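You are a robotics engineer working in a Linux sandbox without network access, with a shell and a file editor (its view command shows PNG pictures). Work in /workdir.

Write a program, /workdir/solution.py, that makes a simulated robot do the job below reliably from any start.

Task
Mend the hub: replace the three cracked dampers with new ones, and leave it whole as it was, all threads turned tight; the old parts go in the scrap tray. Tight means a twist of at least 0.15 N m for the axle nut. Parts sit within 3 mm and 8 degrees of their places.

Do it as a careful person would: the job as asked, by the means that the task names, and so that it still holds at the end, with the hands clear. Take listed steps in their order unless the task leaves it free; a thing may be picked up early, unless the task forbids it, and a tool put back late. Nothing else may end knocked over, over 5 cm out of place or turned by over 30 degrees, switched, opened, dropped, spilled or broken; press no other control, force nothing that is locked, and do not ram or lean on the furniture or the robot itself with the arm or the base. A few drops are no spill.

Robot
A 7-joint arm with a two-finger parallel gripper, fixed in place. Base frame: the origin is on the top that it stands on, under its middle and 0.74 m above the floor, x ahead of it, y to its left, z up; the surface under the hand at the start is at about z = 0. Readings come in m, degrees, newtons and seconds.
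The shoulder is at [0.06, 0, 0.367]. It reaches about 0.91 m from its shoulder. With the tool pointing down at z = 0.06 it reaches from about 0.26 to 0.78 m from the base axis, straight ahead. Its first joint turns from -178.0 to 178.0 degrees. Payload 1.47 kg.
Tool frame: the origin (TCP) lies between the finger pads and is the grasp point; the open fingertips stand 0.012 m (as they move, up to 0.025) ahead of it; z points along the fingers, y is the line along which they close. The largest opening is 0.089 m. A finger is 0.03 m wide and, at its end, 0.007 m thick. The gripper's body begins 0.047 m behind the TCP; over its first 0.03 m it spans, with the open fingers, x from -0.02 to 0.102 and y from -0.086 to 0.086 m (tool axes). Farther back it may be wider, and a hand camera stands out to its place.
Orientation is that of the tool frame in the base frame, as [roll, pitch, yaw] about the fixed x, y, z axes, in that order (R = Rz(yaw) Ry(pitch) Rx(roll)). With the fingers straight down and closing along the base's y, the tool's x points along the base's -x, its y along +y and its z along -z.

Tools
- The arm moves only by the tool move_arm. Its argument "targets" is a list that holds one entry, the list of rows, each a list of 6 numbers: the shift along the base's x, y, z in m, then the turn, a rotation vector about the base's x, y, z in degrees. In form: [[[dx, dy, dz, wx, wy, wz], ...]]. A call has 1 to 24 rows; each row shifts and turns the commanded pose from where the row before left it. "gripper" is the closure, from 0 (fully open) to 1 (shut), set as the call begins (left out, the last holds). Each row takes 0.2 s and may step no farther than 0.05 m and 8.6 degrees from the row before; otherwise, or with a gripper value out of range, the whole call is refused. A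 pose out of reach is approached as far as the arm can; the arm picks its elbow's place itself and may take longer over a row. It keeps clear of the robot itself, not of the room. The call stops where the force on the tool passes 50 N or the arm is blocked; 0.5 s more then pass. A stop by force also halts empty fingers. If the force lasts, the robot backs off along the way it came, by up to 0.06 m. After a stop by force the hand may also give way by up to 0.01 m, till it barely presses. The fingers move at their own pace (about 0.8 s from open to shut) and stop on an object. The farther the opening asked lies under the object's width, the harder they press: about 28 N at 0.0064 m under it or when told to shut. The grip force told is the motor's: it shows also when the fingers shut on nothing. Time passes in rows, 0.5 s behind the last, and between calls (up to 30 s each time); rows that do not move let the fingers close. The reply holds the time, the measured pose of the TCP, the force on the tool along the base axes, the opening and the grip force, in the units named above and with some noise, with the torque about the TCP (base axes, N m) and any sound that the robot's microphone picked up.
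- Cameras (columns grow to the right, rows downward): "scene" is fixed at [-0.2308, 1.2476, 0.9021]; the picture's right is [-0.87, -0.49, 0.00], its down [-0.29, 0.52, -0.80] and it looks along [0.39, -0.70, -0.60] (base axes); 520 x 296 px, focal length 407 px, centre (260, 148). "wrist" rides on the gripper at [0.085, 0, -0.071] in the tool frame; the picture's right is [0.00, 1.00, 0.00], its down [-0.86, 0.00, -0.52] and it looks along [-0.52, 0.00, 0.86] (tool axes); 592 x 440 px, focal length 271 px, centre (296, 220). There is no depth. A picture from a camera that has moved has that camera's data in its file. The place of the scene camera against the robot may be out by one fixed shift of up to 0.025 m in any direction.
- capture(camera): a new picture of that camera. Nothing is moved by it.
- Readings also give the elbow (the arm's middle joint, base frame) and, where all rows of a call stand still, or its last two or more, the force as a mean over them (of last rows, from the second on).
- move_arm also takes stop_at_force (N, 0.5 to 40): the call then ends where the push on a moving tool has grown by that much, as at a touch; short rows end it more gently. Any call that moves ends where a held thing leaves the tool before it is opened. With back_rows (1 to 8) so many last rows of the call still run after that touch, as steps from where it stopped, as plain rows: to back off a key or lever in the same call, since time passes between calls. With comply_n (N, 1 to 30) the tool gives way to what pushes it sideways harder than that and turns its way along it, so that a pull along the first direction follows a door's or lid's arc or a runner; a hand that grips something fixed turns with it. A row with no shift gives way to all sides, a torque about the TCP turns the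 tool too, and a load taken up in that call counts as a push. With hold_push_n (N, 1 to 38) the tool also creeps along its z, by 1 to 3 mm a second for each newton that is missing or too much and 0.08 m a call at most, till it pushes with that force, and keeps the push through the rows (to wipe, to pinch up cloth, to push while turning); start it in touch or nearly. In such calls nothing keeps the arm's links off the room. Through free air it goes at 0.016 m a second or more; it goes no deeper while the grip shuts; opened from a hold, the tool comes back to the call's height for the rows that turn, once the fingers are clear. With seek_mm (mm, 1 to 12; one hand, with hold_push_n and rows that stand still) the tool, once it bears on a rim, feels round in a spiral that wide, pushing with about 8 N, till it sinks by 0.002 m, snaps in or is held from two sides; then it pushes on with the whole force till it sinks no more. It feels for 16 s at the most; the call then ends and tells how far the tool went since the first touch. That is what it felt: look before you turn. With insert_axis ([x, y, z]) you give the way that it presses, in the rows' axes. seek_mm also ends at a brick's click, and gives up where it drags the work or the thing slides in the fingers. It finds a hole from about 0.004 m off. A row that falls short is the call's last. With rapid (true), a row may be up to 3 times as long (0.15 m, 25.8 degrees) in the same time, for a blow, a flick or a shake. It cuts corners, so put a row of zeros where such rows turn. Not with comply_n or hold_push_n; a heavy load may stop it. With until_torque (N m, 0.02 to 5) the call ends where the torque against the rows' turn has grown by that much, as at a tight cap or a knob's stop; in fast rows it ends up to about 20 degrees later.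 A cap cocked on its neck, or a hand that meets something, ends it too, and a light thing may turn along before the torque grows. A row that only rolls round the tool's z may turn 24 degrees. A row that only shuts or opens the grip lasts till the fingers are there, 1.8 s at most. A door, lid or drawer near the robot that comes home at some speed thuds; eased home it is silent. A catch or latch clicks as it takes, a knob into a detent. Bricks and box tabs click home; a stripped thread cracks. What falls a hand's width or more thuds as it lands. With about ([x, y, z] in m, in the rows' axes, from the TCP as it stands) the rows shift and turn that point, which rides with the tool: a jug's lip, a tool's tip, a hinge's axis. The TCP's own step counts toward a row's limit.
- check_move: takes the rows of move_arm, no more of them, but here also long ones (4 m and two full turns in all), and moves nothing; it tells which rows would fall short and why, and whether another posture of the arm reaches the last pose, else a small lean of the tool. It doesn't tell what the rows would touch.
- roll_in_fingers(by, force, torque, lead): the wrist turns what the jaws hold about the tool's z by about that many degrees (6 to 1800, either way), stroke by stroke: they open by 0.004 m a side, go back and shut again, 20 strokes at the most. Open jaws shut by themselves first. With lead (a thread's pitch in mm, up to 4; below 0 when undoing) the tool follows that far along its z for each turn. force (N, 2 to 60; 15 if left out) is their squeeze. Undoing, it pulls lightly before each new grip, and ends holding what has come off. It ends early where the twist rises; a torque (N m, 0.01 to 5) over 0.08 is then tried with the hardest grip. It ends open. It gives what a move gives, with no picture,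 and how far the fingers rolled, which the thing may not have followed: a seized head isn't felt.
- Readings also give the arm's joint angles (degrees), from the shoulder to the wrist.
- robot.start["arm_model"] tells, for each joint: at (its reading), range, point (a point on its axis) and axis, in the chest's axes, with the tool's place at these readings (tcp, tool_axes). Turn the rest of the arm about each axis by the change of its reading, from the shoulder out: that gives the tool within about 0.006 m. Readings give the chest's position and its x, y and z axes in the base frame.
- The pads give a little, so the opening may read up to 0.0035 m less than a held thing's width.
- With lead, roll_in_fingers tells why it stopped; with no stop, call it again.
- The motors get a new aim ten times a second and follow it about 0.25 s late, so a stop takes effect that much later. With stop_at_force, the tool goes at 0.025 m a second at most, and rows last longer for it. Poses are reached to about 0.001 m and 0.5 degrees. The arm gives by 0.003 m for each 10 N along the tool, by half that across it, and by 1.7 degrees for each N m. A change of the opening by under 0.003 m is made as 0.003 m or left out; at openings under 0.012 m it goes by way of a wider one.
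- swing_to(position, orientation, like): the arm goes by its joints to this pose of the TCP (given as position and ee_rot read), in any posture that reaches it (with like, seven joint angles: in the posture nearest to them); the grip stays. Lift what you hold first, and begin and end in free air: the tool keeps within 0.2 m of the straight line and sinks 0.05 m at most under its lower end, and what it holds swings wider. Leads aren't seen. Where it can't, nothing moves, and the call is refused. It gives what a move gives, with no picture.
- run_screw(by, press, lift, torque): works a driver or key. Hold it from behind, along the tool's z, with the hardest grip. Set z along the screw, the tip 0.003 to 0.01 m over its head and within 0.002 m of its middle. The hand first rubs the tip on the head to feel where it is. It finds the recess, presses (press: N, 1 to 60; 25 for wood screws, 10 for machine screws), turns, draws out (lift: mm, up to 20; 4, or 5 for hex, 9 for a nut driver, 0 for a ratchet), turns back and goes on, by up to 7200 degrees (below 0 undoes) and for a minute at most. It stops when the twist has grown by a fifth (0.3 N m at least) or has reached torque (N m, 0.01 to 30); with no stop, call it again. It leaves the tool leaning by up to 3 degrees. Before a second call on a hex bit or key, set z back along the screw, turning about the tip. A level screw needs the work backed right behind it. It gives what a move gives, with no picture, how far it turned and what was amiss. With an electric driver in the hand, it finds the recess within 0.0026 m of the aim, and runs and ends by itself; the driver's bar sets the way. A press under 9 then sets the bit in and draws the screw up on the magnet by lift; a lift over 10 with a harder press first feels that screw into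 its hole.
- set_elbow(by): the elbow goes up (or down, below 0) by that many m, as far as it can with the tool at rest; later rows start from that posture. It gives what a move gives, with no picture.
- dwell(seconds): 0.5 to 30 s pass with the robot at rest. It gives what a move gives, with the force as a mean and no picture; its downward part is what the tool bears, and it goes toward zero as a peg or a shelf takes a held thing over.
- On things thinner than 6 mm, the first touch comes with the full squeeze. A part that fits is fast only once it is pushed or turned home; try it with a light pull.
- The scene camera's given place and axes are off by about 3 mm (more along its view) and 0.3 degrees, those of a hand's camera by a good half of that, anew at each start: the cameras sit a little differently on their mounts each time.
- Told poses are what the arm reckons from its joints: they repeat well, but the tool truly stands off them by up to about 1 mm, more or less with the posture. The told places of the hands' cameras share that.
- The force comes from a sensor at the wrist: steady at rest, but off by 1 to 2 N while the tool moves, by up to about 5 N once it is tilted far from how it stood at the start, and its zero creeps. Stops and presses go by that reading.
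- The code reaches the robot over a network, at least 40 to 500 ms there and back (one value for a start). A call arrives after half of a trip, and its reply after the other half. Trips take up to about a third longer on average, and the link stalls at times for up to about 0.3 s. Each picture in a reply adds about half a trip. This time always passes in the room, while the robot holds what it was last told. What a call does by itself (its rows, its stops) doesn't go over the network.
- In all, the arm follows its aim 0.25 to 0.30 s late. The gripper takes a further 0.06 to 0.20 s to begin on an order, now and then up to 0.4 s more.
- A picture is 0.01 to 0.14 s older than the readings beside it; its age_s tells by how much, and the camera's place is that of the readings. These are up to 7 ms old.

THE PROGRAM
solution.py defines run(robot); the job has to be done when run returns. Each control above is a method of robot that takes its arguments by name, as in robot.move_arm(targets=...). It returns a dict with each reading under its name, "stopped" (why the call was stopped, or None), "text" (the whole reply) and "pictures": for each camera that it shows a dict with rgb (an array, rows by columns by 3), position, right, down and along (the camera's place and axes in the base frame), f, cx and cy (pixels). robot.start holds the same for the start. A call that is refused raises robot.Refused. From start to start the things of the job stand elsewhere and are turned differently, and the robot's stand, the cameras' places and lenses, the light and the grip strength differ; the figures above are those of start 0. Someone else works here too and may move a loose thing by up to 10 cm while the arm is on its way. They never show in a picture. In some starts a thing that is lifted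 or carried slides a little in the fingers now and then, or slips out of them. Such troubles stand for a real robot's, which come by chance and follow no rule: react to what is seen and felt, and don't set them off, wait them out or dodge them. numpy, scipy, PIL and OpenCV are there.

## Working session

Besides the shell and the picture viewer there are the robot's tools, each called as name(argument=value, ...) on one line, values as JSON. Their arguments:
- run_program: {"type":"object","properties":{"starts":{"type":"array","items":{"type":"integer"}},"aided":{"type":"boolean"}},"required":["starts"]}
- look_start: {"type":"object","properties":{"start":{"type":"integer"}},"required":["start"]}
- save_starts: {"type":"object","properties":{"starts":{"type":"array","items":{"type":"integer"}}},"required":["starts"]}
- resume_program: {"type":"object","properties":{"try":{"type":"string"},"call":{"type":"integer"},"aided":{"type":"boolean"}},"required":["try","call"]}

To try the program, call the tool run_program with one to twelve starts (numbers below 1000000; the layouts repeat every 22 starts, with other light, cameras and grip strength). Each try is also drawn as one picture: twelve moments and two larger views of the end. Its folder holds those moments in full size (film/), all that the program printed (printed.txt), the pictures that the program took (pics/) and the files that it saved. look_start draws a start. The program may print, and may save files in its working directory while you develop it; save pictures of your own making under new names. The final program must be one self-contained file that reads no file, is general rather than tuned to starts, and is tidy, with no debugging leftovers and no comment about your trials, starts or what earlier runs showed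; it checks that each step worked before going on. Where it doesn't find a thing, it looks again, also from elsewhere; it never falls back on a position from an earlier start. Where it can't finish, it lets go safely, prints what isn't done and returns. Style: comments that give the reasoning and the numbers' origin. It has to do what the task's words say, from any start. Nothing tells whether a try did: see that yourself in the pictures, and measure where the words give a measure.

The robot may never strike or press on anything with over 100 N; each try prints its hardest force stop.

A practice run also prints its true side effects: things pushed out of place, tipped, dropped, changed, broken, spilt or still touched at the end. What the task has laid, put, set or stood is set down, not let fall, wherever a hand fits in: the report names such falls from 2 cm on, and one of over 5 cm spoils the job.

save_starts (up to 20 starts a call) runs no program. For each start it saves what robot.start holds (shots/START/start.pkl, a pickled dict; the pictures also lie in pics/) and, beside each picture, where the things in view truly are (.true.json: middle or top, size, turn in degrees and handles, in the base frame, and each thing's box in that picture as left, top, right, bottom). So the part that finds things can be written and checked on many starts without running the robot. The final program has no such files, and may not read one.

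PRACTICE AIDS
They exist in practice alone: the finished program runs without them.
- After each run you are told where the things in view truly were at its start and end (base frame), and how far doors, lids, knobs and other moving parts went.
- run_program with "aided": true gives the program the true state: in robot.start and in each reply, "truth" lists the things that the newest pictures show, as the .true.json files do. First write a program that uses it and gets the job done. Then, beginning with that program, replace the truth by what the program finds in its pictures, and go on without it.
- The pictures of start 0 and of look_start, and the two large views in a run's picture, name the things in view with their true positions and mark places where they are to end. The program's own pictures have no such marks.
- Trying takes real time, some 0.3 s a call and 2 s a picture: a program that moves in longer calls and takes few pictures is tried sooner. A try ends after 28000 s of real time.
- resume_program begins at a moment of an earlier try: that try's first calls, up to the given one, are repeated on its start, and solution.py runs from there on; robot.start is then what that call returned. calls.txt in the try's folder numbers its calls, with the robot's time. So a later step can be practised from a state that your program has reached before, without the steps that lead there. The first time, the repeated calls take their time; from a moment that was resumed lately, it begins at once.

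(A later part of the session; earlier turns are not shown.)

```bash
cd /workdir; cat src/30_things.py src/40_room.py
```

```text
# ---------------------------------------------------------------------------------------------
# The things. Sizes are in m, measured in close pictures. A part's origin is under its middle.

def mirrored(half):
    """An outline from its half with y < 0."""
    return np.array(half + [(x, -y) for x, y in half[::-1] if y])


def spun(outline, degrees):
    return outline @ turn(UP, degrees)[:2, :2].T


POCKET_RADIUS, POCKET_FLOOR, HUB_TOP, DAMPER_TOP = 0.0367, 0.046, 0.060, 0.070
SPROCKET_SEAT, SPACER_SEAT, NUT_SEAT, AXLE_TOP = 0.056, 0.098, 0.114, 0.131
BOLT_RADIUS, BOLT_TOP = 0.052, 0.0297
BOARD_TOP, TRAY_FLOOR, TRAY_RIM = 0.009, 0.004, 0.035

# The damper's x runs out of the mouth of its slot, which in the hub is away from the axle.
DAMPER_OUTLINE = mirrored([(0.0230, -0.0122), (0.0442, -0.0266), (0.0494, -0.0158), (0.0505, -0.0055),
                           (0.0280, -0.0055)]) - [POCKET_RADIUS, 0]
POCKET_OUTLINE = mirrored([(0.0224, -0.0129), (0.0448, -0.0280), (0.0508, -0.0160), (0.0519, 0)])
NUT_PRISMS = [(ring(0.0125, 24), 0, 0.002, 'b'), (ring(0.011, 6), 0.002, 0.013, 'ts')]
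SPACER_PRISMS = [(ring(0.0108, 28), 0, 0.016, 'tbs'), (ring(0.0071, 24)[::-1], 0, 0.016, 'tb')]
# The sprocket's origin is under its lugs. Plate, holes in it, bolt heads, boss, the bearing's seal.
SPROCKET_PRISMS = ([(ring(0.070), 0.019, 0.0238, ''), (ring(0.046, 48)[::-1], 0.019, 0.024, 'tb')]
                   + [(ring(0.006, 12, 0.062 * level(a)[:2])[::-1], 0.019, 0.024, 'tb') for a in range(30, 360, 60)]
                   + [(ring(0.006, 6, BOLT_RADIUS * level(a)[:2], a), 0.024, BOLT_TOP, 't') for a in range(0, 360, 60)]
                   + [(ring(0.020), 0, 0.041, ''), (ring(0.017), 0.041, 0.042, 't')])
AXLE_PRISM = (ring(0.006, 16), HUB_TOP, AXLE_TOP, '')


def raised(prisms, height):
    return [(outline, z0 + height, z1 + height, edges) for outline, z0, z1, edges in prisms]


# The hub's origin is on the bench under the axle, its x toward a pocket.
CLOSED_HUB = Shape(raised(SPROCKET_PRISMS, SPROCKET_SEAT) + [(ring(0.012), SPACER_SEAT, 0.127, ''), AXLE_PRISM],
                   spacing=0.002)


def open_hub(empty):
    """The hub without its sprocket; of the pockets, only those numbered in `empty` show."""
    prisms = [(ring(0.058, 64), 0.04, HUB_TOP, 't'), (ring(0.016), HUB_TOP, HUB_TOP + 0.0001, 't'), AXLE_PRISM]
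    for k in range(3):
        outline = spun(POCKET_OUTLINE, 120 * k)
        prisms.append((outline[::-1], POCKET_FLOOR, HUB_TOP, 'tb') if k in empty else (outline, HUB_TOP, DAMPER_TOP, ''))
    return Shape(prisms, spacing=0.002)


def block(low, high, rounding=0.0, R=np.eye(3)):
    """An obstacle: a box between two corners (in the axes R), with its upright edges rounded."""
    return Pose(R @ np.add(low, high) / 2, R), np.subtract(high, low) / 2, rounding


def post(radius, bottom, top):
    return block((-radius, -radius, bottom), (radius, radius, top), radius)


class Kind:
    """What a part looks like, how it can lie and how the jaws can take it.

    shape, fitted_shape: what shows of it when it lies loose, and when it is in its place.
    colour, areas: the patches (m^2) that give it away from afar. `sure`: the least rating that it gets close by.
    period: the turn about z after which it is the same; `two_sided` if also when turned over.
    downs: the directions (own frame) that can point down at rest, each with how often the part
        must be set down and taken anew from there till it is upright.
    holds: for each pair of faces or edges that can be pinched, their middle, the closing
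        direction, the width, and two vectors from the middle to the sides of the patch touched.
    headings, tips: the grasps that can seat it take the first hold from straight above, with the
        tool's x at one of these headings and the fingertips this high over the part's bottom.
    """

    def __init__(self, name, shape, fitted_shape, blocks, colour, areas, sure, period, two_sided, downs, holds,
                 headings, tips):
        self.name, self.shape, self.fitted_shape, self.blocks = name, shape, fitted_shape, blocks
        self.colour, self.areas, self.sure, self.period, self.two_sided = colour, areas, sure, period, two_sided
        self.holds, self.headings, self.tips, self.width = holds, headings, tips, holds[0][2]
        self.low, self.high = shape.corners.min(0), shape.corners.max(0)
        self.middle = (self.low + self.high) / 2
        self.downs = [np.array(down) / np.linalg.norm(down) for down, _ in downs]
        # All parts are their own mirror images in y. Turned over will do, but is second best.
        self.rests = [(turn(UP, yaw) @ (down * [1, y, z]), regrips + (z < 0) / 2)
                      for z in ((1, -1) if two_sided else (1,)) for down, (_, regrips) in zip(self.downs, downs)
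                      for y in (1, -1) for yaw in range(0, 360, period)]

    def bottom(self, pose):
        return (pose @ self.shape.corners)[:, 2].min()

    def laid(self, R, place, floor):
        """The pose with these axes that has the middle over `place` and the lowest point on the floor."""
        middle = R @ self.middle
        return Pose([place[0] - middle[0], place[1] - middle[1], floor - self.bottom(Pose(R=R))], R)

    def restings(self, place, floor):
        """All ways to lie at a place, in steps of 10 degrees."""
        return [self.laid(turn(UP, yaw) @ swing_between(down, -UP), place, floor)
                for down in self.downs for yaw in range(0, self.period if abs(down[2]) == 1 else 360, 10)]

    def nearest_rest(self, R):
        """Let go with these axes: the turn by which it falls over, and the regrips that it then needs."""
        down, regrips = self.rests[np.argmin(np.round([down @ R[2] for down, _ in self.rests], 6))]
        return swing_between(R @ down, -UP), regrips


def damper_kind(name, colour):
    # It lies flat, on its mouth, on its back or on a flank; the jaws take its tips, mouth and back, or its faces.
    # In a pocket its upper 0.01 stands out, and the fingertips stay 0.0017 over the hub.
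    return Kind(name, Shape([(DAMPER_OUTLINE, 0, 0.024, 'tbs')], colour), Shape([(DAMPER_OUTLINE, 0.014, 0.024, 'ts')], colour),
                [block((-0.014, -0.027, 0), (0.014, 0.027, 0.024), 0.008)],
                colour, areas=(4e-4, 6e-3), sure=0.45, period=360, two_sided=True,
                downs=[(-UP, 0), ((1, 0, 0), 1), ((-1, 0, 0), 1), ((-0.562, 0.827, 0), 2)],
                holds=[((0.0075, 0, 0.012), (0, 1, 0), 0.053, (0.012 * UP, 0 * UP)),
                       ((0, 0, 0.012), (1, 0, 0), 0.0275, (0.012 * UP, (0, 0.008, 0))),
                       ((0, 0, 0.012), (0, 0, 1), 0.024, ((0.011, 0, 0), (0, 0.015, 0)))],
                headings=[0], tips=0.0157)


NEW_DAMPER, OLD_DAMPER = damper_kind('new damper', 'black'), damper_kind('cracked damper', 'brown')
NUT = Kind('axle nut', Shape(NUT_PRISMS + [(ring(0.0064, 24)[::-1], 0, 0.013, 'tb')], 'gold'), Shape(NUT_PRISMS),
           [post(0.0125, 0, 0.013)], 'gold', areas=(8e-5, 1.2e-3), sure=0.4, period=60, two_sided=False,
           downs=[(-UP, 0), ((0, 0.99, 0.26), 1), (UP, 2)],
           holds=[((0, 0, 0.0075), level(a), 0.019, (0.0055 * UP, 0.005 * level(a + 90))) for a in (90, 30, 150)],
           headings=range(0, 360, 60), tips=0.003)
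# Bare steel mirrors what is round it, so the spacer's shapes have no colour.
SPACER = Kind('spacer', Shape(SPACER_PRISMS), Shape(SPACER_PRISMS[:1] + [(ring(0.006, 16), 0.016, 0.033, '')]),
              [post(0.011, 0, 0.016)], 'grey', areas=(8e-5, 1.2e-3), sure=0.35, period=15, two_sided=True,
              downs=[(-UP, 0), ((1, 0, 0), 1)],
              holds=[((0, 0, 0.008), level(a), 0.022, (0.008 * UP, 0 * UP)) for a in range(90, 270, 15)],
              headings=range(0, 360, 15), tips=0.003)
SPROCKET = Kind('sprocket', *[Shape(SPROCKET_PRISMS, spacing=0.002)] * 2,
                [post(0.046, 0, 0.019), post(0.075, 0.019, 0.024), post(0.021, 0, 0.042)],
                'warm', areas=(2e-5, 3e-4), sure=0.45, period=120, two_sided=False, downs=[(-UP, 0)],
                holds=[((0, 0, 0.034), (0, 1, 0), 0.0415, (0.006 * UP, 0 * UP))], headings=range(0, 360, 15), tips=0.028)


# ---------------------------------------------------------------------------------------------
# The hand, as boxes in the tool's frame.

def fingertip(opening):
    """How far the fingertips stand ahead of the TCP: they swing forward on links as they close."""
    return float(np.interp(opening, [0, 0.018, 0.036, 0.053, 0.071, 0.089], [0.0243, 0.025, 0.0242, 0.0223, 0.0183, 0.0122]))


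def box_corners(low, high):
    return np.array([(x, y, z) for x in (low[0], high[0]) for y in (low[1], high[1]) for z in (low[2], high[2])])


def finger_boxes(opening):
    """Pad, knuckle and links of both fingers, each as two opposite corners."""
    gap, tip = opening / 2, fingertip(opening)
    parts = [(0.015, gap, gap + 0.010, tip - 0.030, tip), (0.016, gap, gap + 0.022, tip - 0.060, tip - 0.030),
             (0.020, gap - 0.002, max(gap + 0.042, 0.06), -0.085, tip - 0.052)]
    return [((-x, side * y0, z0), (x, side * y1, z1)) for x, y0, y1, z0, z1 in parts for side in (-1, 1)]


def blank_out(view, points, margin):
    """Mark as unusable what a convex thing with these corners covers, and `margin` pixels round it."""
    hull = cv2.convexHull(np.clip(view.project(points), -3000, 3000).round().astype(np.int32))
    cv2.fillConvexPoly(view.usable, hull, 0)
    cv2.polylines(view.usable, [hull], True, 0, 2 * margin + 1)


def blank_out_hand(view, opening, margin):
    for low, high in finger_boxes(opening):
        blank_out(view, view.tool @ box_corners(low, high), margin)
    view.usable[-45:] = 0  # the gripper's body


# ---------------------------------------------------------------------------------------------
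# Finding things.

def colour_mask(view, name):
    """The usable pixels of a colour. The bands are wide, as the light and the colour cast vary."""
    hue, sat, val = cv2.split(cv2.cvtColor(view.smoothed / 255, cv2.COLOR_RGB2HSV))
    blue = (hue > 175) & (hue < 220) & (sat > 0.13) & (val > 0.15)
    # The bench fills much of every picture and gives the level of the light.
    val = val / (np.percentile(val[blue], 60) if blue.sum() > 2000 else 0.58) * 0.58
    masks = {
        'blue': lambda: blue & (val > 0.2),
        'red': lambda: ((hue < 14) | (hue > 345)) & (sat > 0.35) & (val > 0.25),
        'wood': lambda: (hue > 20) & (hue < 46) & (sat > 0.2) & (sat < 0.62) & (val > 0.42),
        'white': lambda: (sat < 0.14) & (val > 0.58),
        'gold': lambda: (hue > 33) & (hue < 70) & (val > 0.12) & (sat > np.interp(hue, [38, 46], [0.58, 0.2])),
        'warm': lambda: view.smoothed[..., :2].min(2) - view.smoothed[..., 2] > 18,
        'black': lambda: (val < 0.25) & ((sat < 0.3) | (val < 0.15)),
        'brown': lambda: (hue > 12) & (hue < 38) & (sat > 0.3) & (val > 0.12) & (val < 0.62),
        'grey': lambda: (sat < 0.16) & (val > 0.25),
    }
    return masks[name]() & (view.usable > 0)


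def blobs(view, colour, height, areas):
    """Patches of a colour whose area (m^2, seen face on at this height) is within bounds.

    Gives each one's place at that height and the share of bench, board or tray round it, which
    tells a loose part from a drawing on the leaflet.
    """
    ground = colour_mask(view, 'blue') | colour_mask(view, 'wood') | colour_mask(view, 'red')
    count, labels, stats, centres = cv2.connectedComponentsWithStats(colour_mask(view, colour).astype(np.uint8))
    found = []
    for i in np.flatnonzero(stats[1:, 4] >= 4) + 1:
        place = view.at_height(centres[i], height)
        ray = place - view.camera.p
        depth = ray @ view.camera.R[:, 2]
        area = stats[i, 4] * (depth / view.f) ** 2 * depth / np.linalg.norm(ray)
        if areas[0] < area < areas[1] and depth < 1.2:
            x, y, w, h = stats[i, :4]
            window = np.s_[max(y - 8, 0):y + h + 8, max(x - 8, 0):x + w + 8]
            patch = (labels[window] == i).astype(np.uint8)
            band = cv2.dilate(patch, np.ones((13, 13))) > cv2.dilate(patch, np.ones((5, 5)))
            found.append((place, ground[window][band].mean()))
    return found


def find_bolt_circle(view, height):
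    """Poses of the sprocket (yaw to within 60 degrees) that put its bolts on gold spots, best first."""
    spots = np.array([place for place, _ in blobs(view, SPROCKET.colour, height + BOLT_TOP - 0.001, SPROCKET.areas)])
    found = []
    for a in spots:
        for b in spots:
            if abs(np.linalg.norm(b - a) - BOLT_RADIUS) < 0.007:
                centre = a + turn(UP, 60) @ (b - a)
                bolts = centre + np.array([turn(UP, k) @ (a - centre) for k in range(0, 360, 60)])
                gaps = np.linalg.norm(bolts[:, None] - spots, axis=2)
                hit = gaps.min(1) < 0.007
                if hit.sum() >= 4:
                    seen = spots[gaps.argmin(1)[hit]]
                    centre = centre + (seen - bolts[hit]).mean(0)
                    yaw = np.degrees(np.angle(np.sum(((seen - centre) @ [1, 1j, 0]) ** 6))) / 6
                    found.append((hit.sum(), Pose.upright([centre[0], centre[1], height], yaw)))
    return [pose for _, pose in sorted(found, key=lambda f: -f[0])]


def rectangle(half_x, half_y, z, n=5):
    """Points round a level rectangle."""
    corners = np.array([(-half_x, -half_y, z), (half_x, -half_y, z), (half_x, half_y, z), (-half_x, half_y, z)])
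    return np.vstack([np.linspace(a, b, n, endpoint=False) for a, b in zip(corners, np.roll(corners, -1, 0))])


def locate(views, colour, inside, outside, period, near, within):
    """Find a big thing of one colour by trying all places and yaws, coarsely at first.

    `inside` are points on it (own frame), `outside` points on the bench just beside it.
    Gives the pose and a score, which is near 2 where all the points are seen and agree.
    """
    maps = []
    for view in views:
        own, bench = (colour_mask(view, name).astype(np.float32) for name in (colour, 'blue'))
        maps.append(cv2.GaussianBlur(np.dstack([own - bench, bench - own, view.usable.astype(np.float32)]), (0, 0), 1.5))

    def scores(places, yaw):
        total = 0
        for k, points in enumerate((inside, outside)):
            points = places[:, None] + points @ turn(UP, yaw).T
            seen = sum(view.sample(image, view.project(points)) for view, image in zip(views, maps))
            total = total + (seen[..., k] / np.maximum(seen[..., 2], 1)).mean(1)
        return total

    def best(places, yaws):
        table = np.array([scores(places, yaw) for yaw in yaws])
        i, j = np.unravel_index(table.argmax(), table.shape)
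        return table[i, j], places[j], yaws[i]

    def grid(centre, half, step):
        ticks = np.arange(-half, half + 1e-9, step)
        return np.array([(centre[0] + x, centre[1] + y, 0) for x in ticks for y in ticks])

    starts = sorted((best(grid(near, within, 0.025), [yaw]) for yaw in np.arange(0, period, 10)), key=lambda s: -s[0])
    results = []
    for score, place, yaw in starts[:4]:
        for step in (0.012, 0.006, 0.003, 0.0015):
            score, place, yaw = best(grid(place, 3 * step, step), yaw + np.arange(-2, 3) * step * 300)
        results.append((score, place, yaw))
    score, place, yaw = max(results, key=lambda s: s[0])
    return Pose.upright(place, yaw), score


def find_tray(views, near, within):
    return locate(views, 'red', np.vstack([rectangle(0.094, 0.074, TRAY_RIM), rectangle(0.05, 0.04, TRAY_FLOOR, 2)]),
                  rectangle(0.108, 0.088, TRAY_RIM), 180, near, within)


def find_board(views, near, within):
    return locate(views, 'wood', np.vstack([rectangle(0.104, 0.104, BOARD_TOP), rectangle(0.05, 0.05, BOARD_TOP, 2)]),
                  rectangle(0.117, 0.117, BOARD_TOP), 90, near, within)


# The leaflet is a sheet 0.42 wide and 0.305 long that leans back by 30 degrees. Its origin is
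# the middle of its lower edge, with y pointing back.
LEAFLET_SLOPE = np.array([0, 0.5, 0.866])


def find_leaflet(views, near, within):
    def on_sheet(across, up):
        return [np.array([x, 0, 0]) + s * LEAFLET_SLOPE for x in across for s in up]

    inside = on_sheet(np.linspace(-0.2, 0.2, 9), [0.008, 0.295]) + on_sheet([-0.203, 0.203], np.linspace(0.03, 0.25, 6))
    outside = [(x, -0.008, 0) for x in np.linspace(-0.2, 0.2, 9)] + on_sheet([-0.222, 0.222], [0.0, 0.02, 0.04])
    return locate(views, 'white', np.array(inside), np.array(outside), 360, near, within)


def silhouette(view, shape, pose):
    mask = np.zeros(view.usable.shape, np.uint8)
    for outline, z0, z1, _ in shape.prisms:
        if cv2.contourArea(outline.astype(np.float32), True) > 0:
            low, high = (np.round(view.project(pose @ np.c_[outline, np.full(len(outline), z)]) * 16).astype(np.int32)
                         for z in (z0, z1))
            walls = np.stack([low, np.roll(low, -1, 0), np.roll(high, -1, 0), high], 1)
            for face in [high, *walls]:
                cv2.fillPoly(mask, [face], 1, shift=4)
    return mask


def overlap(shape, pose, views):
    """How well the part's colour fills its silhouette and stays within it, 0 to 1."""
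    shares = []
    for view in views:
        body = silhouette(view, shape, pose) & view.usable
        colour = colour_mask(view, shape.colour)
        if body.any():
            core, wide = (op(body, np.ones((3, 3))) > 0 for op in (cv2.erode, cv2.dilate))
            spill = colour & ~wide & (cv2.dilate(body, np.ones((15, 15))) > 0)
            shares.append((colour & core).sum() / (core.sum() + spill.sum() + 1))
    return float(np.mean(shares)) if shares else 0.0


def best_shifts(view, shape, poses, reach):
    """For each pose, the shift (pixels, up to `reach`) that best lays its edges on like edges in the view."""
    dx, dy = (cv2.Sobel(view.smoothed, cv2.CV_32F, *order) / 8 for order in ((1, 0), (0, 1)))
    gain = view.usable / (20 + np.linalg.norm(view.smoothed, axis=2))
    edges = []
    for angle in np.arange(12) * np.pi / 12:
        along, across = (np.linalg.norm(dx * np.cos(a) + dy * np.sin(a), axis=2) * gain for a in (angle, angle + np.pi / 2))
        contrast = np.maximum(along - 1.5 * across, 0)
        response = cv2.GaussianBlur(cv2.dilate(contrast ** 2 / (contrast ** 2 + 0.05 ** 2), np.ones((2, 2))), (0, 0), 1)
        edges.append(np.pad(response, reach))
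    results = []
    for pose in poses:
        points, normals, outline = view.edge_points(shape, pose)
        total = np.zeros((2 * reach + 1,) * 2, np.float32)
        bins = np.round(np.arctan2(normals[:, 1], normals[:, 0]) * 12 / np.pi).astype(int) % 12
        for (u, v), k, weight in zip(view.project(pose @ points).round().astype(int), bins, 1 + 2 * outline):
            total += weight * edges[k][v:v + 2 * reach + 1, u:u + 2 * reach + 1]
        v, u = np.unravel_index(total.argmax(), total.shape)
        results.append((total[v, u] / (np.sum(1 + 2 * outline) + 20), np.array([u, v]) - reach))
    return results


def rate(shape, pose, views):
    """How sure it is that the shape lies so, 0 to 1."""
    return match(shape, pose, views) * (np.sqrt(overlap(shape, pose, views)) if shape.colour else 1)


def best_fit(shape, poses, views, within, slack, axes=np.eye(3)):
    """The best fit, and its rating, from any of these poses shifted by up to `within` in the last view."""
    view, middle = views[-1], shape.corners.mean(0)
    reach = int(within * view.f / np.linalg.norm(poses[0].p - view.camera.p)) + 1
    ranked = sorted(zip(best_shifts(view, shape, poses, reach), poses), key=lambda r: -r[0][0])
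    results = []
    for (_, shift), pose in ranked[:12]:
        point = pose @ middle
        pose = pose.shifted(view.at_height(view.project(point) + shift, point[2]) - point)
        pose = fit(shape, pose, views, slack, axes=axes)[0]
        results.append((pose, rate(shape, pose, views)))
    return max(results, key=lambda r: r[1])


# ---------------------------------------------------------------------------------------------
# The room, as far as the arm has to keep clear of it.

SHOULDER = np.array([0.06, 0.0, 0.0])
# The robot's own plate, which overhangs the bench, and its column.
STAND_BLOCKS = [block((-0.17, -0.135, 0), (0.14, 0.215, 0.076)), block((-0.02, -0.08, 0), (0.14, 0.08, 0.42), 0.08)]
HUB_BLOCKS = [post(0.08, 0, 0.008), post(0.066, 0, 0.05), post(0.058, 0, 0.06), post(0.006, 0, AXLE_TOP)]
BOARD_BLOCKS = [block((-0.112, -0.112, 0), (0.112, 0.112, BOARD_TOP))]
# The tray's walls are taken 0.01 thick, to allow for how well its place is known.
TRAY_BLOCKS = ([block((-0.1, -0.08, 0), (0.1, 0.08, TRAY_FLOOR))]
               + [block((x - 0.005, -0.083, 0), (x + 0.005, 0.083, TRAY_RIM)) for x in (-0.098, 0.098)]
               + [block((-0.103, y - 0.005, 0), (0.103, y + 0.005, TRAY_RIM)) for y in (-0.078, 0.078)])
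LEAFLET_BLOCKS = [block((-0.22, -0.008, 0), (0.22, 0.04, 0.315), R=turn([1, 0, 0], -30)),
                  block((-0.22, 0.12, 0), (0.22, 0.21, 0.265))]
CLOTH_TOP = 0.055


def azimuth(point):
    return heading_of(point - SHOULDER)


def span(points, point):
    """The level distance."""
    return np.linalg.norm((np.asarray(points) - point)[..., :2], axis=-1)


class Thing:
    """Something that takes up room. While it is not `known`, its pose only says where to look first."""

    def __init__(self, blocks, pose, known=True):
        self.blocks, self.pose, self.known = blocks, pose, known

    def gaps(self, points):
        """The distance from each point to it, below 0 inside."""
        local, gaps = self.pose.inverse() @ points, np.inf
        for frame, half, rounding in self.blocks:
            x, y, z = (np.abs((local - frame.p) @ frame.R) - half + [rounding, rounding, 0]).T
            across = np.hypot(np.maximum(x, 0), np.maximum(y, 0)) + np.minimum(np.maximum(x, y), 0) - rounding
            gaps = np.minimum(gaps, np.hypot(np.maximum(across, 0), np.maximum(z, 0)) + np.minimum(np.maximum(across, z), 0))
        return gaps


class Part(Thing):
    """A thing that is handled. `fitted` tells that it sits in the hub or on its axle."""

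    def __init__(self, kind, pose, fitted=False):
        super().__init__(kind.blocks, pose, known=fitted)
        self.kind, self.fitted = kind, fitted

    @property
    def middle(self):
        return self.pose @ self.kind.middle


class Room:
    """The things found so far, and maps of the bench in square cells."""

    CELL, CORNER = 0.005, -0.95

    def __init__(self):
        self.stand = Thing(STAND_BLOCKS, Pose())
        self.things, self.out_of_bounds = [self.stand], [self.stand]
        ticks = np.arange(self.CORNER, 1.0, self.CELL)
        self.cells = np.dstack([*np.meshgrid(ticks, ticks), np.zeros((len(ticks),) * 2)])
        self.bare = np.zeros(self.cells.shape[:2], bool)
        self.to_cloth = self.to_edge = np.ones(self.bare.shape)

    def add(self, thing):
        self.things.append(thing)
        return thing

    def lookup(self, grid, points):
        index = np.clip(np.round((points[..., :2] - self.CORNER) / self.CELL).astype(int), 0, len(grid) - 1)
        return grid[index[..., 1], index[..., 0]]

    def depth_in(self, mask):
        """How far each cell lies inside the mask."""
        return cv2.distanceTransform(mask.astype(np.uint8), cv2.DIST_L2, 5) * self.CELL

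    def map_bench(self, views):
        """A cell is bare if any view shows blue there, and under the yellow cloth if all that see it agree."""
        def count(masks, height):
            return sum(v.sample(m.astype(np.float32), v.project(self.cells + height * UP)) > 0.5 for v, m in zip(views, masks))

        blue = (count([colour_mask(v, 'blue') for v in views], 0) > 0) | self.bare
        blue = cv2.morphologyEx(blue.astype(np.uint8), cv2.MORPH_CLOSE, np.ones((3, 3)))
        _, labels, stats, _ = cv2.connectedComponentsWithStats(blue)
        if len(stats) > 1:
            hull = cv2.convexHull(cv2.findNonZero((labels == 1 + stats[1:, 4].argmax()).astype(np.uint8)))
            self.to_edge = self.depth_in(cv2.fillConvexPoly(np.zeros_like(blue), hull, 1))
            self.bare = (blue > 0) & (self.to_edge > 0)
        yellow, seen = count([colour_mask(v, 'gold') for v in views], 0.015), count([v.usable for v in views], 0.015)
        # Patches under 0.03 m across are the nut and the bolts.
        cloth = cv2.morphologyEx(((yellow > 0) & (yellow >= seen)).astype(np.uint8), cv2.MORPH_OPEN, np.ones((6, 6)))
        self.to_cloth = self.depth_in(cloth == 0)

    def gaps(self, points, without=None):
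        """The distance from each point to the nearest thing on the bench."""
        return np.min([thing.gaps(points) for thing in self.things if thing.known and thing is not without], axis=0)

    def solid(self, points):
        """Which of the points are in the bench or in a thing that is big enough to bear a part."""
        big = [t for t in self.things if t.known and (not isinstance(t, Part) or t.kind is SPROCKET)]
        return np.min([points[:, 2]] + [thing.gaps(points) for thing in big], axis=0) < 1e-6

    def clearance(self, spheres, without=None, floor=0.0, cloth=True):
        """The least gap between these spheres (x, y, z, radius) and anything else."""
        points = spheres[:, :3]
        gaps = np.minimum(self.gaps(points, without), points[:, 2] - floor)
        if cloth:
            gaps = np.minimum(gaps, np.maximum(self.lookup(self.to_cloth, points), points[:, 2] - CLOTH_TOP))
        return (gaps - spheres[:, 3]).min()

    def floor(self, place):
        """The height of what a part at this place would lie on."""
        heights = np.arange(0, 0.1, 0.0005)
        return heights[self.solid(np.array([(place[0], place[1], z) for z in heights]))].max()

    def sighted(self, eye, place, height):
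        """Where a part seen toward `place` has its middle, `height` over what bears it; None off the bench."""
        ray = (place - eye) / (eye[2] - place[2])
        points = eye + ray * np.append(np.arange(0, eye[2], 0.002), eye[2])[:, None]
        hit = points[self.solid(points).argmax()]
        if self.lookup(self.to_edge, hit) > 0 and all(thing.gaps(hit[None])[0] > 0.015 for thing in self.out_of_bounds):
            return hit - ray * height
        return None

    def free_places(self, radius, near, shunned):
        """Bare places in easy reach for a part of this radius, each with a cost, best first.

        Best is close to `near`, with room for the hand, and well off the `shunned` points and the bench's edge.
        """
        places = self.cells[::3, ::3].reshape(-1, 3)
        places = places[(np.abs(span(places, SHOULDER) - 0.48) < 0.17) & self.lookup(self.bare, places)]
        gaps = [self.gaps(places + z * UP) for z in (0.003, 0.025)] + [self.lookup(self.depth_in(self.bare), places)]
        room = np.min(gaps, axis=0) - radius
        costs = (span(places, near) + 4 * np.maximum(0.045 - room, 0)
                 + 3 * np.maximum(0.11 - self.lookup(self.to_edge, places), 0)
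                 + sum(np.maximum(0.13 + radius - span(places, point), 0) for point in shunned))
        return [(costs[i], places[i]) for i in np.argsort(costs) if room[i] > 0.012]
```

```bash
cd /workdir; cat src/50_arm.py src/60_worker.py
```

```text
# ---------------------------------------------------------------------------------------------
# The arm.

FULL_OPENING = 0.089


class Mishap(Exception):
    """A step went wrong; another try may mend it."""


def pointing_down(heading, pitch=0.0):
    """The tool's axes with the camera on this side; `pitch` swings the fingers toward that side."""
    return turn(UP, heading) @ turn([0, 1, 0], -pitch) @ np.diag([1.0, -1.0, -1.0])


def backed_off(tool, distance):
    return tool.shifted(-distance * tool.R[:, 2])


def placed(pose, spheres):
    return np.c_[pose @ spheres[:, :3], spheres[:, 3]]


@functools.lru_cache
def hand_spheres(opening):
    """The hand in the tool's frame: points on the fingers, then the palm, the body and the camera."""
    rows = []
    for i, corners in enumerate(finger_boxes(opening)):
        ticks = [np.linspace(a, b, 2 + int(abs(b - a) / (0.012 if i < 2 else 0.025))) for a, b in zip(*corners)]
        rows += [(x, y, z, 0) for x in ticks[0] for y in ticks[1] for z in ticks[2]]
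    rows += [(0, y, -0.067, 0.02) for y in (-0.02, 0.02)] + [(0, 0, z, 0.048) for z in (-0.12, -0.15, -0.19, -0.24)]
    rows += [(0.083, y, -0.072, 0.026) for y in (-0.025, 0, 0.025)] + [(0.065, 0, -0.11, 0.035)]
    return np.array(rows)


class Chain:
    """The arm's joints, from the robot's own model of them."""

    def __init__(self, start):
        model, chest = start['arm_model'], np.array(start['chest position'])
        self.zero, self.points = np.array(model['at']), model['point'] + chest
        self.axes = model['axis'] / np.linalg.norm(model['axis'], axis=1)[:, None]
        self.tool = Pose(model['tcp'] + chest, Rotation.from_matrix(np.transpose(model['tool_axes'])).as_matrix())
        # Plans leave each joint 10 degrees, and keep the elbow bent: at 40 degrees it has 0.015 m to give.
        self.limits = (np.array(model['range']) + [10, -10]).T
        self.limits[0, 3] = 40

    def forward(self, angles):
        """The tool's pose, and a point on and the direction of each joint's axis."""
        R, shift, points, axes = np.eye(3), np.zeros(3), [], []
        for point, axis, angle in zip(self.points, self.axes, np.radians(angles - self.zero)):
            points.append(R @ point + shift)
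            axes.append(R @ axis)
            R = R @ cv2.Rodrigues(axis * angle)[0]
            shift = points[-1] - R @ point
        return Pose(shift, R) @ self.tool, np.array(points), np.array(axes)

    def solve(self, pose, seed=None):
        """Joint angles for a tool pose, or None. Without a seed: the plain posture, elbow up."""
        if seed is None:
            toward = azimuth(backed_off(pose, 0.2).p)
            seed = [toward, 20, 0, 110, 0, 50, wrap(toward - pose.yaw)]
        angles = np.clip(seed, *self.limits)
        for _ in range(30):
            tool, points, axes = self.forward(angles)
            # A radian counts as 0.3 m.
            error = np.r_[pose.p - tool.p, 0.3 * cv2.Rodrigues(pose.R @ tool.R.T)[0].ravel()]
            if np.linalg.norm(error) < 3e-4:
                return angles
            slopes = np.vstack([np.cross(axes, tool.p - points).T, 0.3 * axes.T])
            for _ in range(2):
                step = np.degrees(slopes.T @ np.linalg.solve(slopes @ slopes.T + 1e-4 * np.eye(6), error))
                slopes[:, np.where(step > 0, angles >= self.limits[1], angles <= self.limits[0])] = 0
            angles = np.clip(angles + step / max(1, np.abs(step).max() / 25), *self.limits)
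        return None

    def spheres(self, angles, hand):
        """The hand and the forearm, from the wrist to the elbow, at these angles."""
        tool, points, _ = self.forward(angles)
        return np.vstack([placed(tool, hand), np.c_[np.linspace(points[5], points[3], 6), np.full(6, 0.06)]])


class Arm:
    """The robot's calls. `pose` is the measured pose; `aim` the commanded one, from which the rows count."""

    def __init__(self, robot):
        self.robot, self.chain = robot, Chain(robot.start)
        self.width = 0.0  # of what the jaws hold
        self.note(robot.start, None)

    def note(self, reply, aim):
        self.reply, self.opening, self.joints = reply, reply['grip_width'], np.array(reply['joint angles'])
        self.pose = Pose(reply['position'], Rotation.from_euler('xyz', reply['ee_rot'], degrees=True).as_matrix())
        # The robot drops an aim that it cannot get to, and takes up the measured pose.
        self.aim = aim if aim and np.linalg.norm(aim.p - self.pose.p) < 0.006 else self.pose
        if self.opening < self.width - 0.006:
            self.width = 0.0
            raise Mishap('the part slipped')

    def step(self, shift=(0, 0, 0), rotation=(0, 0, 0), pace=0.04, turn_pace=8.0, **options):
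        """Move by a shift and a turn, so far a row at the most. Tells whether the move was stopped."""
        count = max(1, int(np.ceil(max(np.linalg.norm(shift) / pace, np.linalg.norm(rotation) / turn_pace) - 1e-6)))
        row = np.r_[shift, rotation] / count
        for done in range(0, count, 24):
            rows = min(count - done, 24)
            reply = self.robot.move_arm(targets=[[row.tolist()] * rows], **options)
            if reply['stopped'] and 'stop_at_force' in options:
                # After a touch the aim lies on the rows' line, as far along as the tool got.
                rows = (reply['position'] - self.aim.p) @ row[:3] / max(row[:3] @ row[:3], 1e-9)
            elif reply['stopped']:
                rows = None
            self.note(reply, rows and self.aim.nudged(rows * np.r_[row[:3], np.radians(row[3:])]))
            if reply['stopped']:
                return True
        return False

    def toward(self, goal, pace=0.04, **options):
        return self.step(goal.p - self.aim.p, rotation_vector(goal.R @ self.aim.R.T), pace, **options)

    def glide(self, goal, pace=0.04, **options):
        """Go straight to a pose that is expected to be free."""
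        if self.toward(goal, pace, **options) or np.linalg.norm(goal.p - self.pose.p) > 0.006:
            raise Mishap('the hand was held up on its way')

    def swing(self, goal, angles):
        orientation = Rotation.from_matrix(goal.R).as_euler('xyz', degrees=True)
        reply = self.robot.swing_to(position=goal.p.tolist(), orientation=orientation.tolist(), like=angles.tolist())
        self.note(reply, goal)
        if reply['stopped']:
            raise Mishap('the arm was held up on its way')

    def open(self, opening):
        self.width = 0.0
        self.step(gripper=max(0.0, 1 - opening / FULL_OPENING))

    def shut(self):
        """Shut the jaws; gives the width of what they hold, 0 if nothing (the thinnest part is 0.013)."""
        self.step(gripper=1.0)
        self.width = self.opening if self.opening > 0.008 else 0.0
        return self.width

    def load(self):
        """The upward force on the tool, as a mean at rest."""
        self.note(self.robot.dwell(seconds=0.5), self.aim)
        return self.reply['mean force'][2]

    def picture(self):
        # A picture is up to 0.14 s older than the pose that is told with it: let the arm come to rest.
        time.sleep(0.3)
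        return self.robot.capture(camera='wrist')['pictures']['wrist']


# ---------------------------------------------------------------------------------------------
# Taking parts up and setting them down.

PLAY = 0.016  # the jaws come and go this much wider than the part
HOVER = 0.06  # from this far back the camera sees a part clear of the fingers
SIGHT = np.array([-0.33, 0, 0.944])  # the line of sight, in the tool's frame, that is best clear of them
FLAT = [0.003, 0.003, 0, 0, 0, 5]  # the slack of a part that lies on something level
BERTH = 0.018  # what a swing leaves between the hand and anything else
TOUCH = 4.0  # N; twice what the force reads wrong by in motion


def seating_grasps(kind):
    """Poses of the tool, in the part's frame, with which the part can be put in its place."""
    above = [kind.holds[0][0][0], 0, kind.tips + fingertip(kind.width)]
    return [Pose(above, pointing_down(heading)) for heading in kind.headings]


def other_grasps(kind, pose):
    """Any grasp that leans by under 60 degrees: the tool's pose, the width, and the share of the hold that the pads cover."""
    for middle, axis, width, sides in kind.holds:
        middle, axis = pose @ middle, pose.R @ axis
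        patch = np.array([(a, b) for a in np.linspace(-1, 1, 9) for b in (-1, 0, 1)]) @ np.array(sides) @ pose.R.T
        if abs(axis[2]) > 0.65:
            continue
        for y in (axis, -axis):
            for pitch in range(-50, 51, 10):
                z = turn(y, pitch) @ (y * y[2] - UP) / np.sqrt(1 - y[2] ** 2)
                R = np.c_[np.cross(y, z), y, z]
                for aside in np.arange(-0.012, 0.013, 0.006):
                    for depth in np.arange(0.010, -0.006, -0.003):
                        x, _, ahead = (patch @ R + [aside, 0, -depth]).T
                        share = np.mean((np.abs(x) < 0.014) & (ahead < -0.001))
                        if share > 0.3 and z[2] < -0.5:
                            yield Pose(middle - R @ [aside, 0, fingertip(width) - depth], R), width, share


def releases(kind, grip, width):
    """Ways to set down a part that is held so, best first: a cost, and the tool's pose over a place at the origin.

    A part that is let go within 30 degrees of a rest drops onto it (the spacer tips back up to 54, a damper up to 41).
    """
    found = []
    for pitch in range(-30, 61, 10):
        R = pointing_down(0, pitch)
        fall, regrips = kind.nearest_rest(R @ grip.R)
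        lean = angle_between(fall[2], UP)
        if lean < 6:
            R, lean = fall @ R, 0
        tool = kind.laid(R @ grip.R, np.zeros(3), 0) @ grip.inverse()
        hand = placed(tool, hand_spheres(round(width, 3)))
        drop = max(0, 0.0015 - (hand[:, 2] - hand[:, 3]).min())
        if lean <= 30 and drop < 0.01:
            found.append((10 * regrips + lean / 10 + abs(pitch) / 30 + 500 * drop, tool.shifted(drop * UP)))
    return sorted(found, key=lambda f: f[0])


class Worker:
    """Moves about the room, looks for parts, takes them up and sets them down."""

    def __init__(self, robot):
        self.arm, self.room = Arm(robot), Room()
        self.mount = None  # the camera's true seat, once it is measured
        self.held = self.grip = None  # the part in the jaws, and its pose in the tool's frame
        self.chosen, self.failed = None, []
        # Swings stay above this height: over the leaflet till that is found, then over all that is loose.
        self.lowest = 0.36

    def is_free(self, tool, openings, without=None, margin=0.001, cloth=True):
        """Whether the arm reaches this pose without touching anything."""
        hand = np.vstack([hand_spheres(round(opening, 3)) for opening in openings])
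        if self.room.clearance(placed(tool, hand), without, cloth=cloth) < margin:
            return False
        angles = self.arm.chain.solve(tool)
        return angles is not None and self.room.clearance(self.arm.chain.spheres(angles, hand), without, cloth=cloth) >= margin

    def choose(self, options, without=None, cloth=True):
        """Of (cost, tool pose, width), the cheapest that is free, with its way in. What has failed twice is left out."""
        def failures(tool):
            return sum(np.linalg.norm(tool.p - other.p) < 0.01 and np.abs(tool.R - other.R).max() < 0.2 for other in self.failed)

        for _, tool, width in sorted(options, key=lambda option: option[0]):
            if failures(tool) < 2 and all(self.is_free(backed_off(tool, back), (width, width + PLAY), without, cloth=cloth)
                                          for back in (0, HOVER, HOVER / 3)):
                self.chosen = tool
                return tool, width
        return None

    def lifted(self, pose, height, hand, seed=None):
        """The pose lifted to this height and till the hand is clear, drawn in if need be, with its joint angles."""
        pose = pose.shifted(max(height - pose.p[2], 0) * UP)
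        while self.room.clearance(placed(pose, hand), floor=self.lowest) < BERTH + 0.003:
            pose = pose.shifted(0.005 * UP)
        for inward in (0, 0.03, 0.08, 0.15):
            higher = pose.shifted(-inward * level(azimuth(pose.p)))
            angles = self.arm.chain.solve(higher, seed)
            if angles is not None:
                return higher, angles
        raise Mishap('a place is out of reach')

    def travel(self, goal):
        """Go up, swing across and come down; as low as is clear, so that a part that slips has least far to fall."""
        hand = hand_spheres(round(self.arm.opening, 3))
        if self.held:
            ticks = [np.linspace(a, b, 2 + int((b - a) / 0.025)) for a, b in zip(self.held.kind.low, self.held.kind.high)]
            hand = np.vstack([hand, placed(self.grip, np.stack(np.meshgrid(*ticks, [0.0]), -1).reshape(-1, 4))])
        for height in np.arange(0.09, 0.56, 0.02):
            start, first = self.lifted(self.arm.aim, height, hand, self.arm.joints)
            end, last = self.lifted(goal, height, hand)
            # Each step of the check moves the hand by about 0.02 m.
            count = 2 + int(np.abs((last - first) / [1.5, 1.5, 2, 2, 4, 4, 10]).max())
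            if all(self.room.clearance(self.arm.chain.spheres(angles, hand), floor=self.lowest) > BERTH
                   for angles in np.linspace(first, last, count)):
                break
        else:
            raise Mishap('there is no clear way')
        if np.linalg.norm(start.p - self.arm.aim.p) > 0.001:
            self.arm.glide(start)
        self.arm.swing(end, last)
        if np.linalg.norm(goal.p - end.p) > 0.001:
            self.arm.glide(goal, 0.03)

    def look(self):
        """A view with the hand blanked out. What it holds is measured first, as it may have slid."""
        view = View(self.arm.picture(), self.mount or Pose())
        blank_out_hand(view, self.arm.opening, 3 if self.mount else 8)
        if self.held:
            self.measure_grip(view)
            blank_out(view, view.tool @ self.grip @ self.held.kind.shape.corners, 3)
        return view

    def measure_grip(self, view):
        """Between flat pads a part can only slide along the tool's x and z and turn about its y."""
        shape, pose, axes = self.held.kind.shape, view.tool @ self.grip, view.tool.R
        steady = fit(shape, pose, [view], [0.001, 0.0005, 0.0003, 0.3, 1, 2], (4, 3, 2, 1.5), axes)[0]
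        middle = pose @ self.held.kind.middle
        turned = [Pose(middle, turn(axes[:, 1], a) @ pose.R) @ Pose(-self.held.kind.middle) for a in range(-30, 31, 10)]
        slid, rating = best_fit(shape, turned, [view], 0.012, [0.003, 0.0005, 0.003, 0.3, 6, 2], axes)
        has_slid = rating > max(self.held.kind.sure, 1.15 * rate(shape, steady, [view]))
        self.grip = view.tool.inverse() @ (slid if has_slid else steady)

    def look_at(self, point, distance, side=0):
        """Look at a point from above, with the camera to one side; the hand leans where it would not reach."""
        toward = azimuth(point)
        for more in (0, 0.06, 0.12, 0.2):
            for lean in (0, 15, 30, 45, 60):
                R = turn(level(toward + 90), -lean) @ pointing_down(toward + side)
                tool = Pose(point - R @ (CAMERA.p + (distance + more) * SIGHT), R)
                if self.is_free(tool, [FULL_OPENING], margin=0.025):
                    self.travel(tool)
                    return self.look()
        return None

    def overview(self, toward):
        """Look over the bench from high up and close to the robot, which keeps the hand off the walls."""
        self.travel(Pose(SHOULDER + 0.37 * level(toward) + 0.5 * UP, pointing_down(toward, 35)))
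        return self.look()

    def sightings(self, kind, views):
        """Places on the bench where a part of this kind may be, each with how doubtful it is (0 to 1)."""
        for view in views:
            if kind is SPROCKET:
                seen = [(pose.p, 1) for z in (0, 0.03, 0.06) for pose in find_bolt_circle(view, z)[:1]]
            else:
                seen = [(self.room.sighted(view.camera.p, place, kind.middle[2]), share)
                        for place, share in blobs(view, kind.colour, kind.middle[2], kind.areas)]
            yield from ((place, 1 - share) for place, share in seen if place is not None)

    def find(self, part, views=()):
        """Look for a part: in these views, round where it was last, then over the whole bench."""
        guess = part.middle * [1, 1, 0]
        passed = [thing.middle for thing in self.room.things if isinstance(thing, Part) and thing.known]

        def searches():
            yield views, 0.5
            for side in (0, 90):
                yield [view for view in [self.look_at(guess, 0.33, side)] if view], 0.5
            yield [self.overview(azimuth(guess) + side) for side in (0, -35, 35)], 1.0

        for found, most_doubt in searches():
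            seen = sorted(self.sightings(part.kind, found), key=lambda s: span(s[0], guess) + 0.5 * s[1])
            for place in [place for place, doubt in seen if doubt <= most_doubt][:12]:
                if all(span(place, other) > 0.02 for other in passed):
                    passed.append(place)
                    if self.examine(part, place):
                        return
        raise Mishap(f'the {part.kind.name} is not to be found')

    def examine(self, part, place):
        """Look at a place from two sides, which gives height and lean too. Tells whether the part is there."""
        kind = part.kind
        views = [view for view in (self.look_at(place, 0.2, side) for side in (-60, 60)) if view]
        if not views:
            return False
        pose, rating = best_fit(kind.shape, kind.restings(place, self.room.floor(place)), views, 0.02, [0.004] * 3 + [8] * 3)
        lying = fit(kind.shape, self.settled(kind, pose), views, FLAT)[0]
        if rate(kind.shape, lying, views) > 0.9 * rating:
            pose = lying
        if rating > kind.sure:
            part.pose, part.known, part.fitted = self.right_way_up(kind, pose), True, False
        return part.known

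    def right_way_up(self, kind, pose):
        """Of the two like faces of a part, call the upper one its top."""
        return pose @ Pose(2 * kind.middle * UP, np.diag([1, -1, -1])) if kind.two_sided and pose.R[2, 2] < 0 else pose

    def settled(self, kind, pose):
        """Where a part comes to rest from this pose."""
        middle = pose @ kind.middle
        return kind.laid(kind.nearest_rest(pose.R)[0] @ pose.R, middle, self.room.floor(middle))

    def confirm(self, part):
        """Look whether a loose part is still where it is thought to be, and correct its place."""
        pose, rating = best_fit(part.kind.shape, [part.pose], [self.look()], 0.008, FLAT)
        if rating < part.kind.sure:
            part.known, self.chosen = False, None
            raise Mishap(f'the {part.kind.name} is not where it was')
        part.pose = pose

    def choose_grasp(self, part, side):
        """A grasp that can seat the part if there is one, else the one that brings it nearest to upright."""
        kind = part.kind

        def twist(tool):
            return abs(wrap(tool.yaw - azimuth(tool.p) - side)) / 180

        def others():
            for tool, width, share in other_grasps(kind, part.pose):
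                hand = placed(tool, hand_spheres(width))
                if (hand[:, 2] - hand[:, 3]).min() > 0.001:
                    for cost, _ in releases(kind, tool.inverse() @ part.pose, width)[:1]:
                        yield cost + angle_between(tool.R[:, 2], -UP) / 30 + 2 * (1 - share) + twist(tool), tool, width

        seating = [(twist(tool), tool, kind.width) for tool in (part.pose @ grasp for grasp in seating_grasps(kind))]
        # The cloth is soft and its outline is rough: at a pinch the fingers may brush it.
        for cloth in (True, False):
            choice = self.choose(seating, part, cloth) or (kind is not SPROCKET and self.choose(others(), part, cloth))
            if choice:
                return part.pose.inverse() @ choice[0], choice[1]
        raise Mishap(f'the fingers cannot get at the {kind.name}')

    def pinch(self, part, side=0):
        """Shut the jaws on a part, by choice with the camera this far round from pointing outward."""
        grasp, width = self.choose_grasp(part, side)
        self.travel(backed_off(part.pose @ grasp, HOVER))
        self.arm.open(width + PLAY)
        if not part.fitted:
            self.confirm(part)
        tool = part.pose @ grasp
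        # The hand is in line with the part before the fingers get to it.
        if not self.arm.toward(backed_off(tool, 0.035), 0.005, stop_at_force=TOUCH):
            self.arm.toward(tool, 0.004, stop_at_force=TOUCH)
        # The pads give by up to 0.0035; the nut is 0.006 wider over its flange.
        if np.linalg.norm(tool.p - self.arm.pose.p) > 0.003 or not -0.004 < self.arm.shut() - width < 0.007:
            part.known = False
            raise Mishap(f'the jaws missed the {part.kind.name}')

    def lift(self, part, height):
        """Lift the part in the jaws slowly, till its bottom is at this height."""
        grip = self.arm.pose.inverse() @ part.pose
        self.held, self.grip = part, grip.shifted([0, -(grip @ part.kind.middle)[1], 0])
        part.known = part.fitted = False
        self.chosen = None
        self.arm.glide(self.arm.aim.shifted((height - part.kind.bottom(part.pose)) * UP), 0.012)
        self.look()

    def held_bottom(self):
        return self.held.kind.bottom(self.arm.pose @ self.grip)

    def let_go(self):
        """Open the jaws and draw back; gives the part, at the pose that it was let go in."""
        part, self.held = self.held, None
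        part.pose = self.arm.pose @ self.grip
        self.arm.open(self.arm.opening + PLAY)
        self.arm.glide(backed_off(self.arm.aim, HOVER), 0.015)
        return part

    def set_down(self, places, check=None):
        """Set the held part down at the best of (cost, place). `check` gets the view from over that place."""
        kind, width = self.held.kind, self.arm.width
        options = [(cost + 10 * dearness + abs(side) / 90, Pose.upright(place, azimuth(place) + side) @ tool, width)
                   for cost, tool in releases(kind, self.grip, width)[:4]
                   for dearness, place in places[:60] for side in range(-150, 151, 15)]
        choice = self.choose(options)
        if not choice:
            raise Mishap(f'there is no room for the {kind.name}')
        tool = choice[0]
        self.travel(tool.shifted(HOVER * UP))
        view = self.look()
        if check:
            check(view)
        floor = self.room.floor(tool @ self.grip @ kind.middle)
        if not self.arm.toward(tool.shifted(0.012 * UP), 0.005, stop_at_force=TOUCH):
            self.arm.toward(tool.shifted(-0.012 * UP), 0.002, stop_at_force=TOUCH)
        if self.held_bottom() > floor + 0.012:
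            self.failed.append(tool)
            raise Mishap(f'something is in the way of the {kind.name}')
        self.chosen = None
        part = self.let_go()
        part.pose, part.known = self.right_way_up(kind, self.settled(kind, part.pose)), True
        self.confirm(part)

    def recover(self):
        """After a mishap: keep hold of a part that is still in the jaws, else open them and draw back."""
        if self.chosen:
            self.failed.append(self.chosen)
        self.chosen, self.arm.width = None, 0.0
        if self.held and not self.arm.shut():
            self.held.pose, self.held = self.arm.pose @ self.grip, None
        if not self.held:
            self.arm.open(self.arm.opening + PLAY)
            if self.arm.pose.p[2] < 0.2:
                self.arm.toward(backed_off(self.arm.aim, 0.03), 0.015)
```

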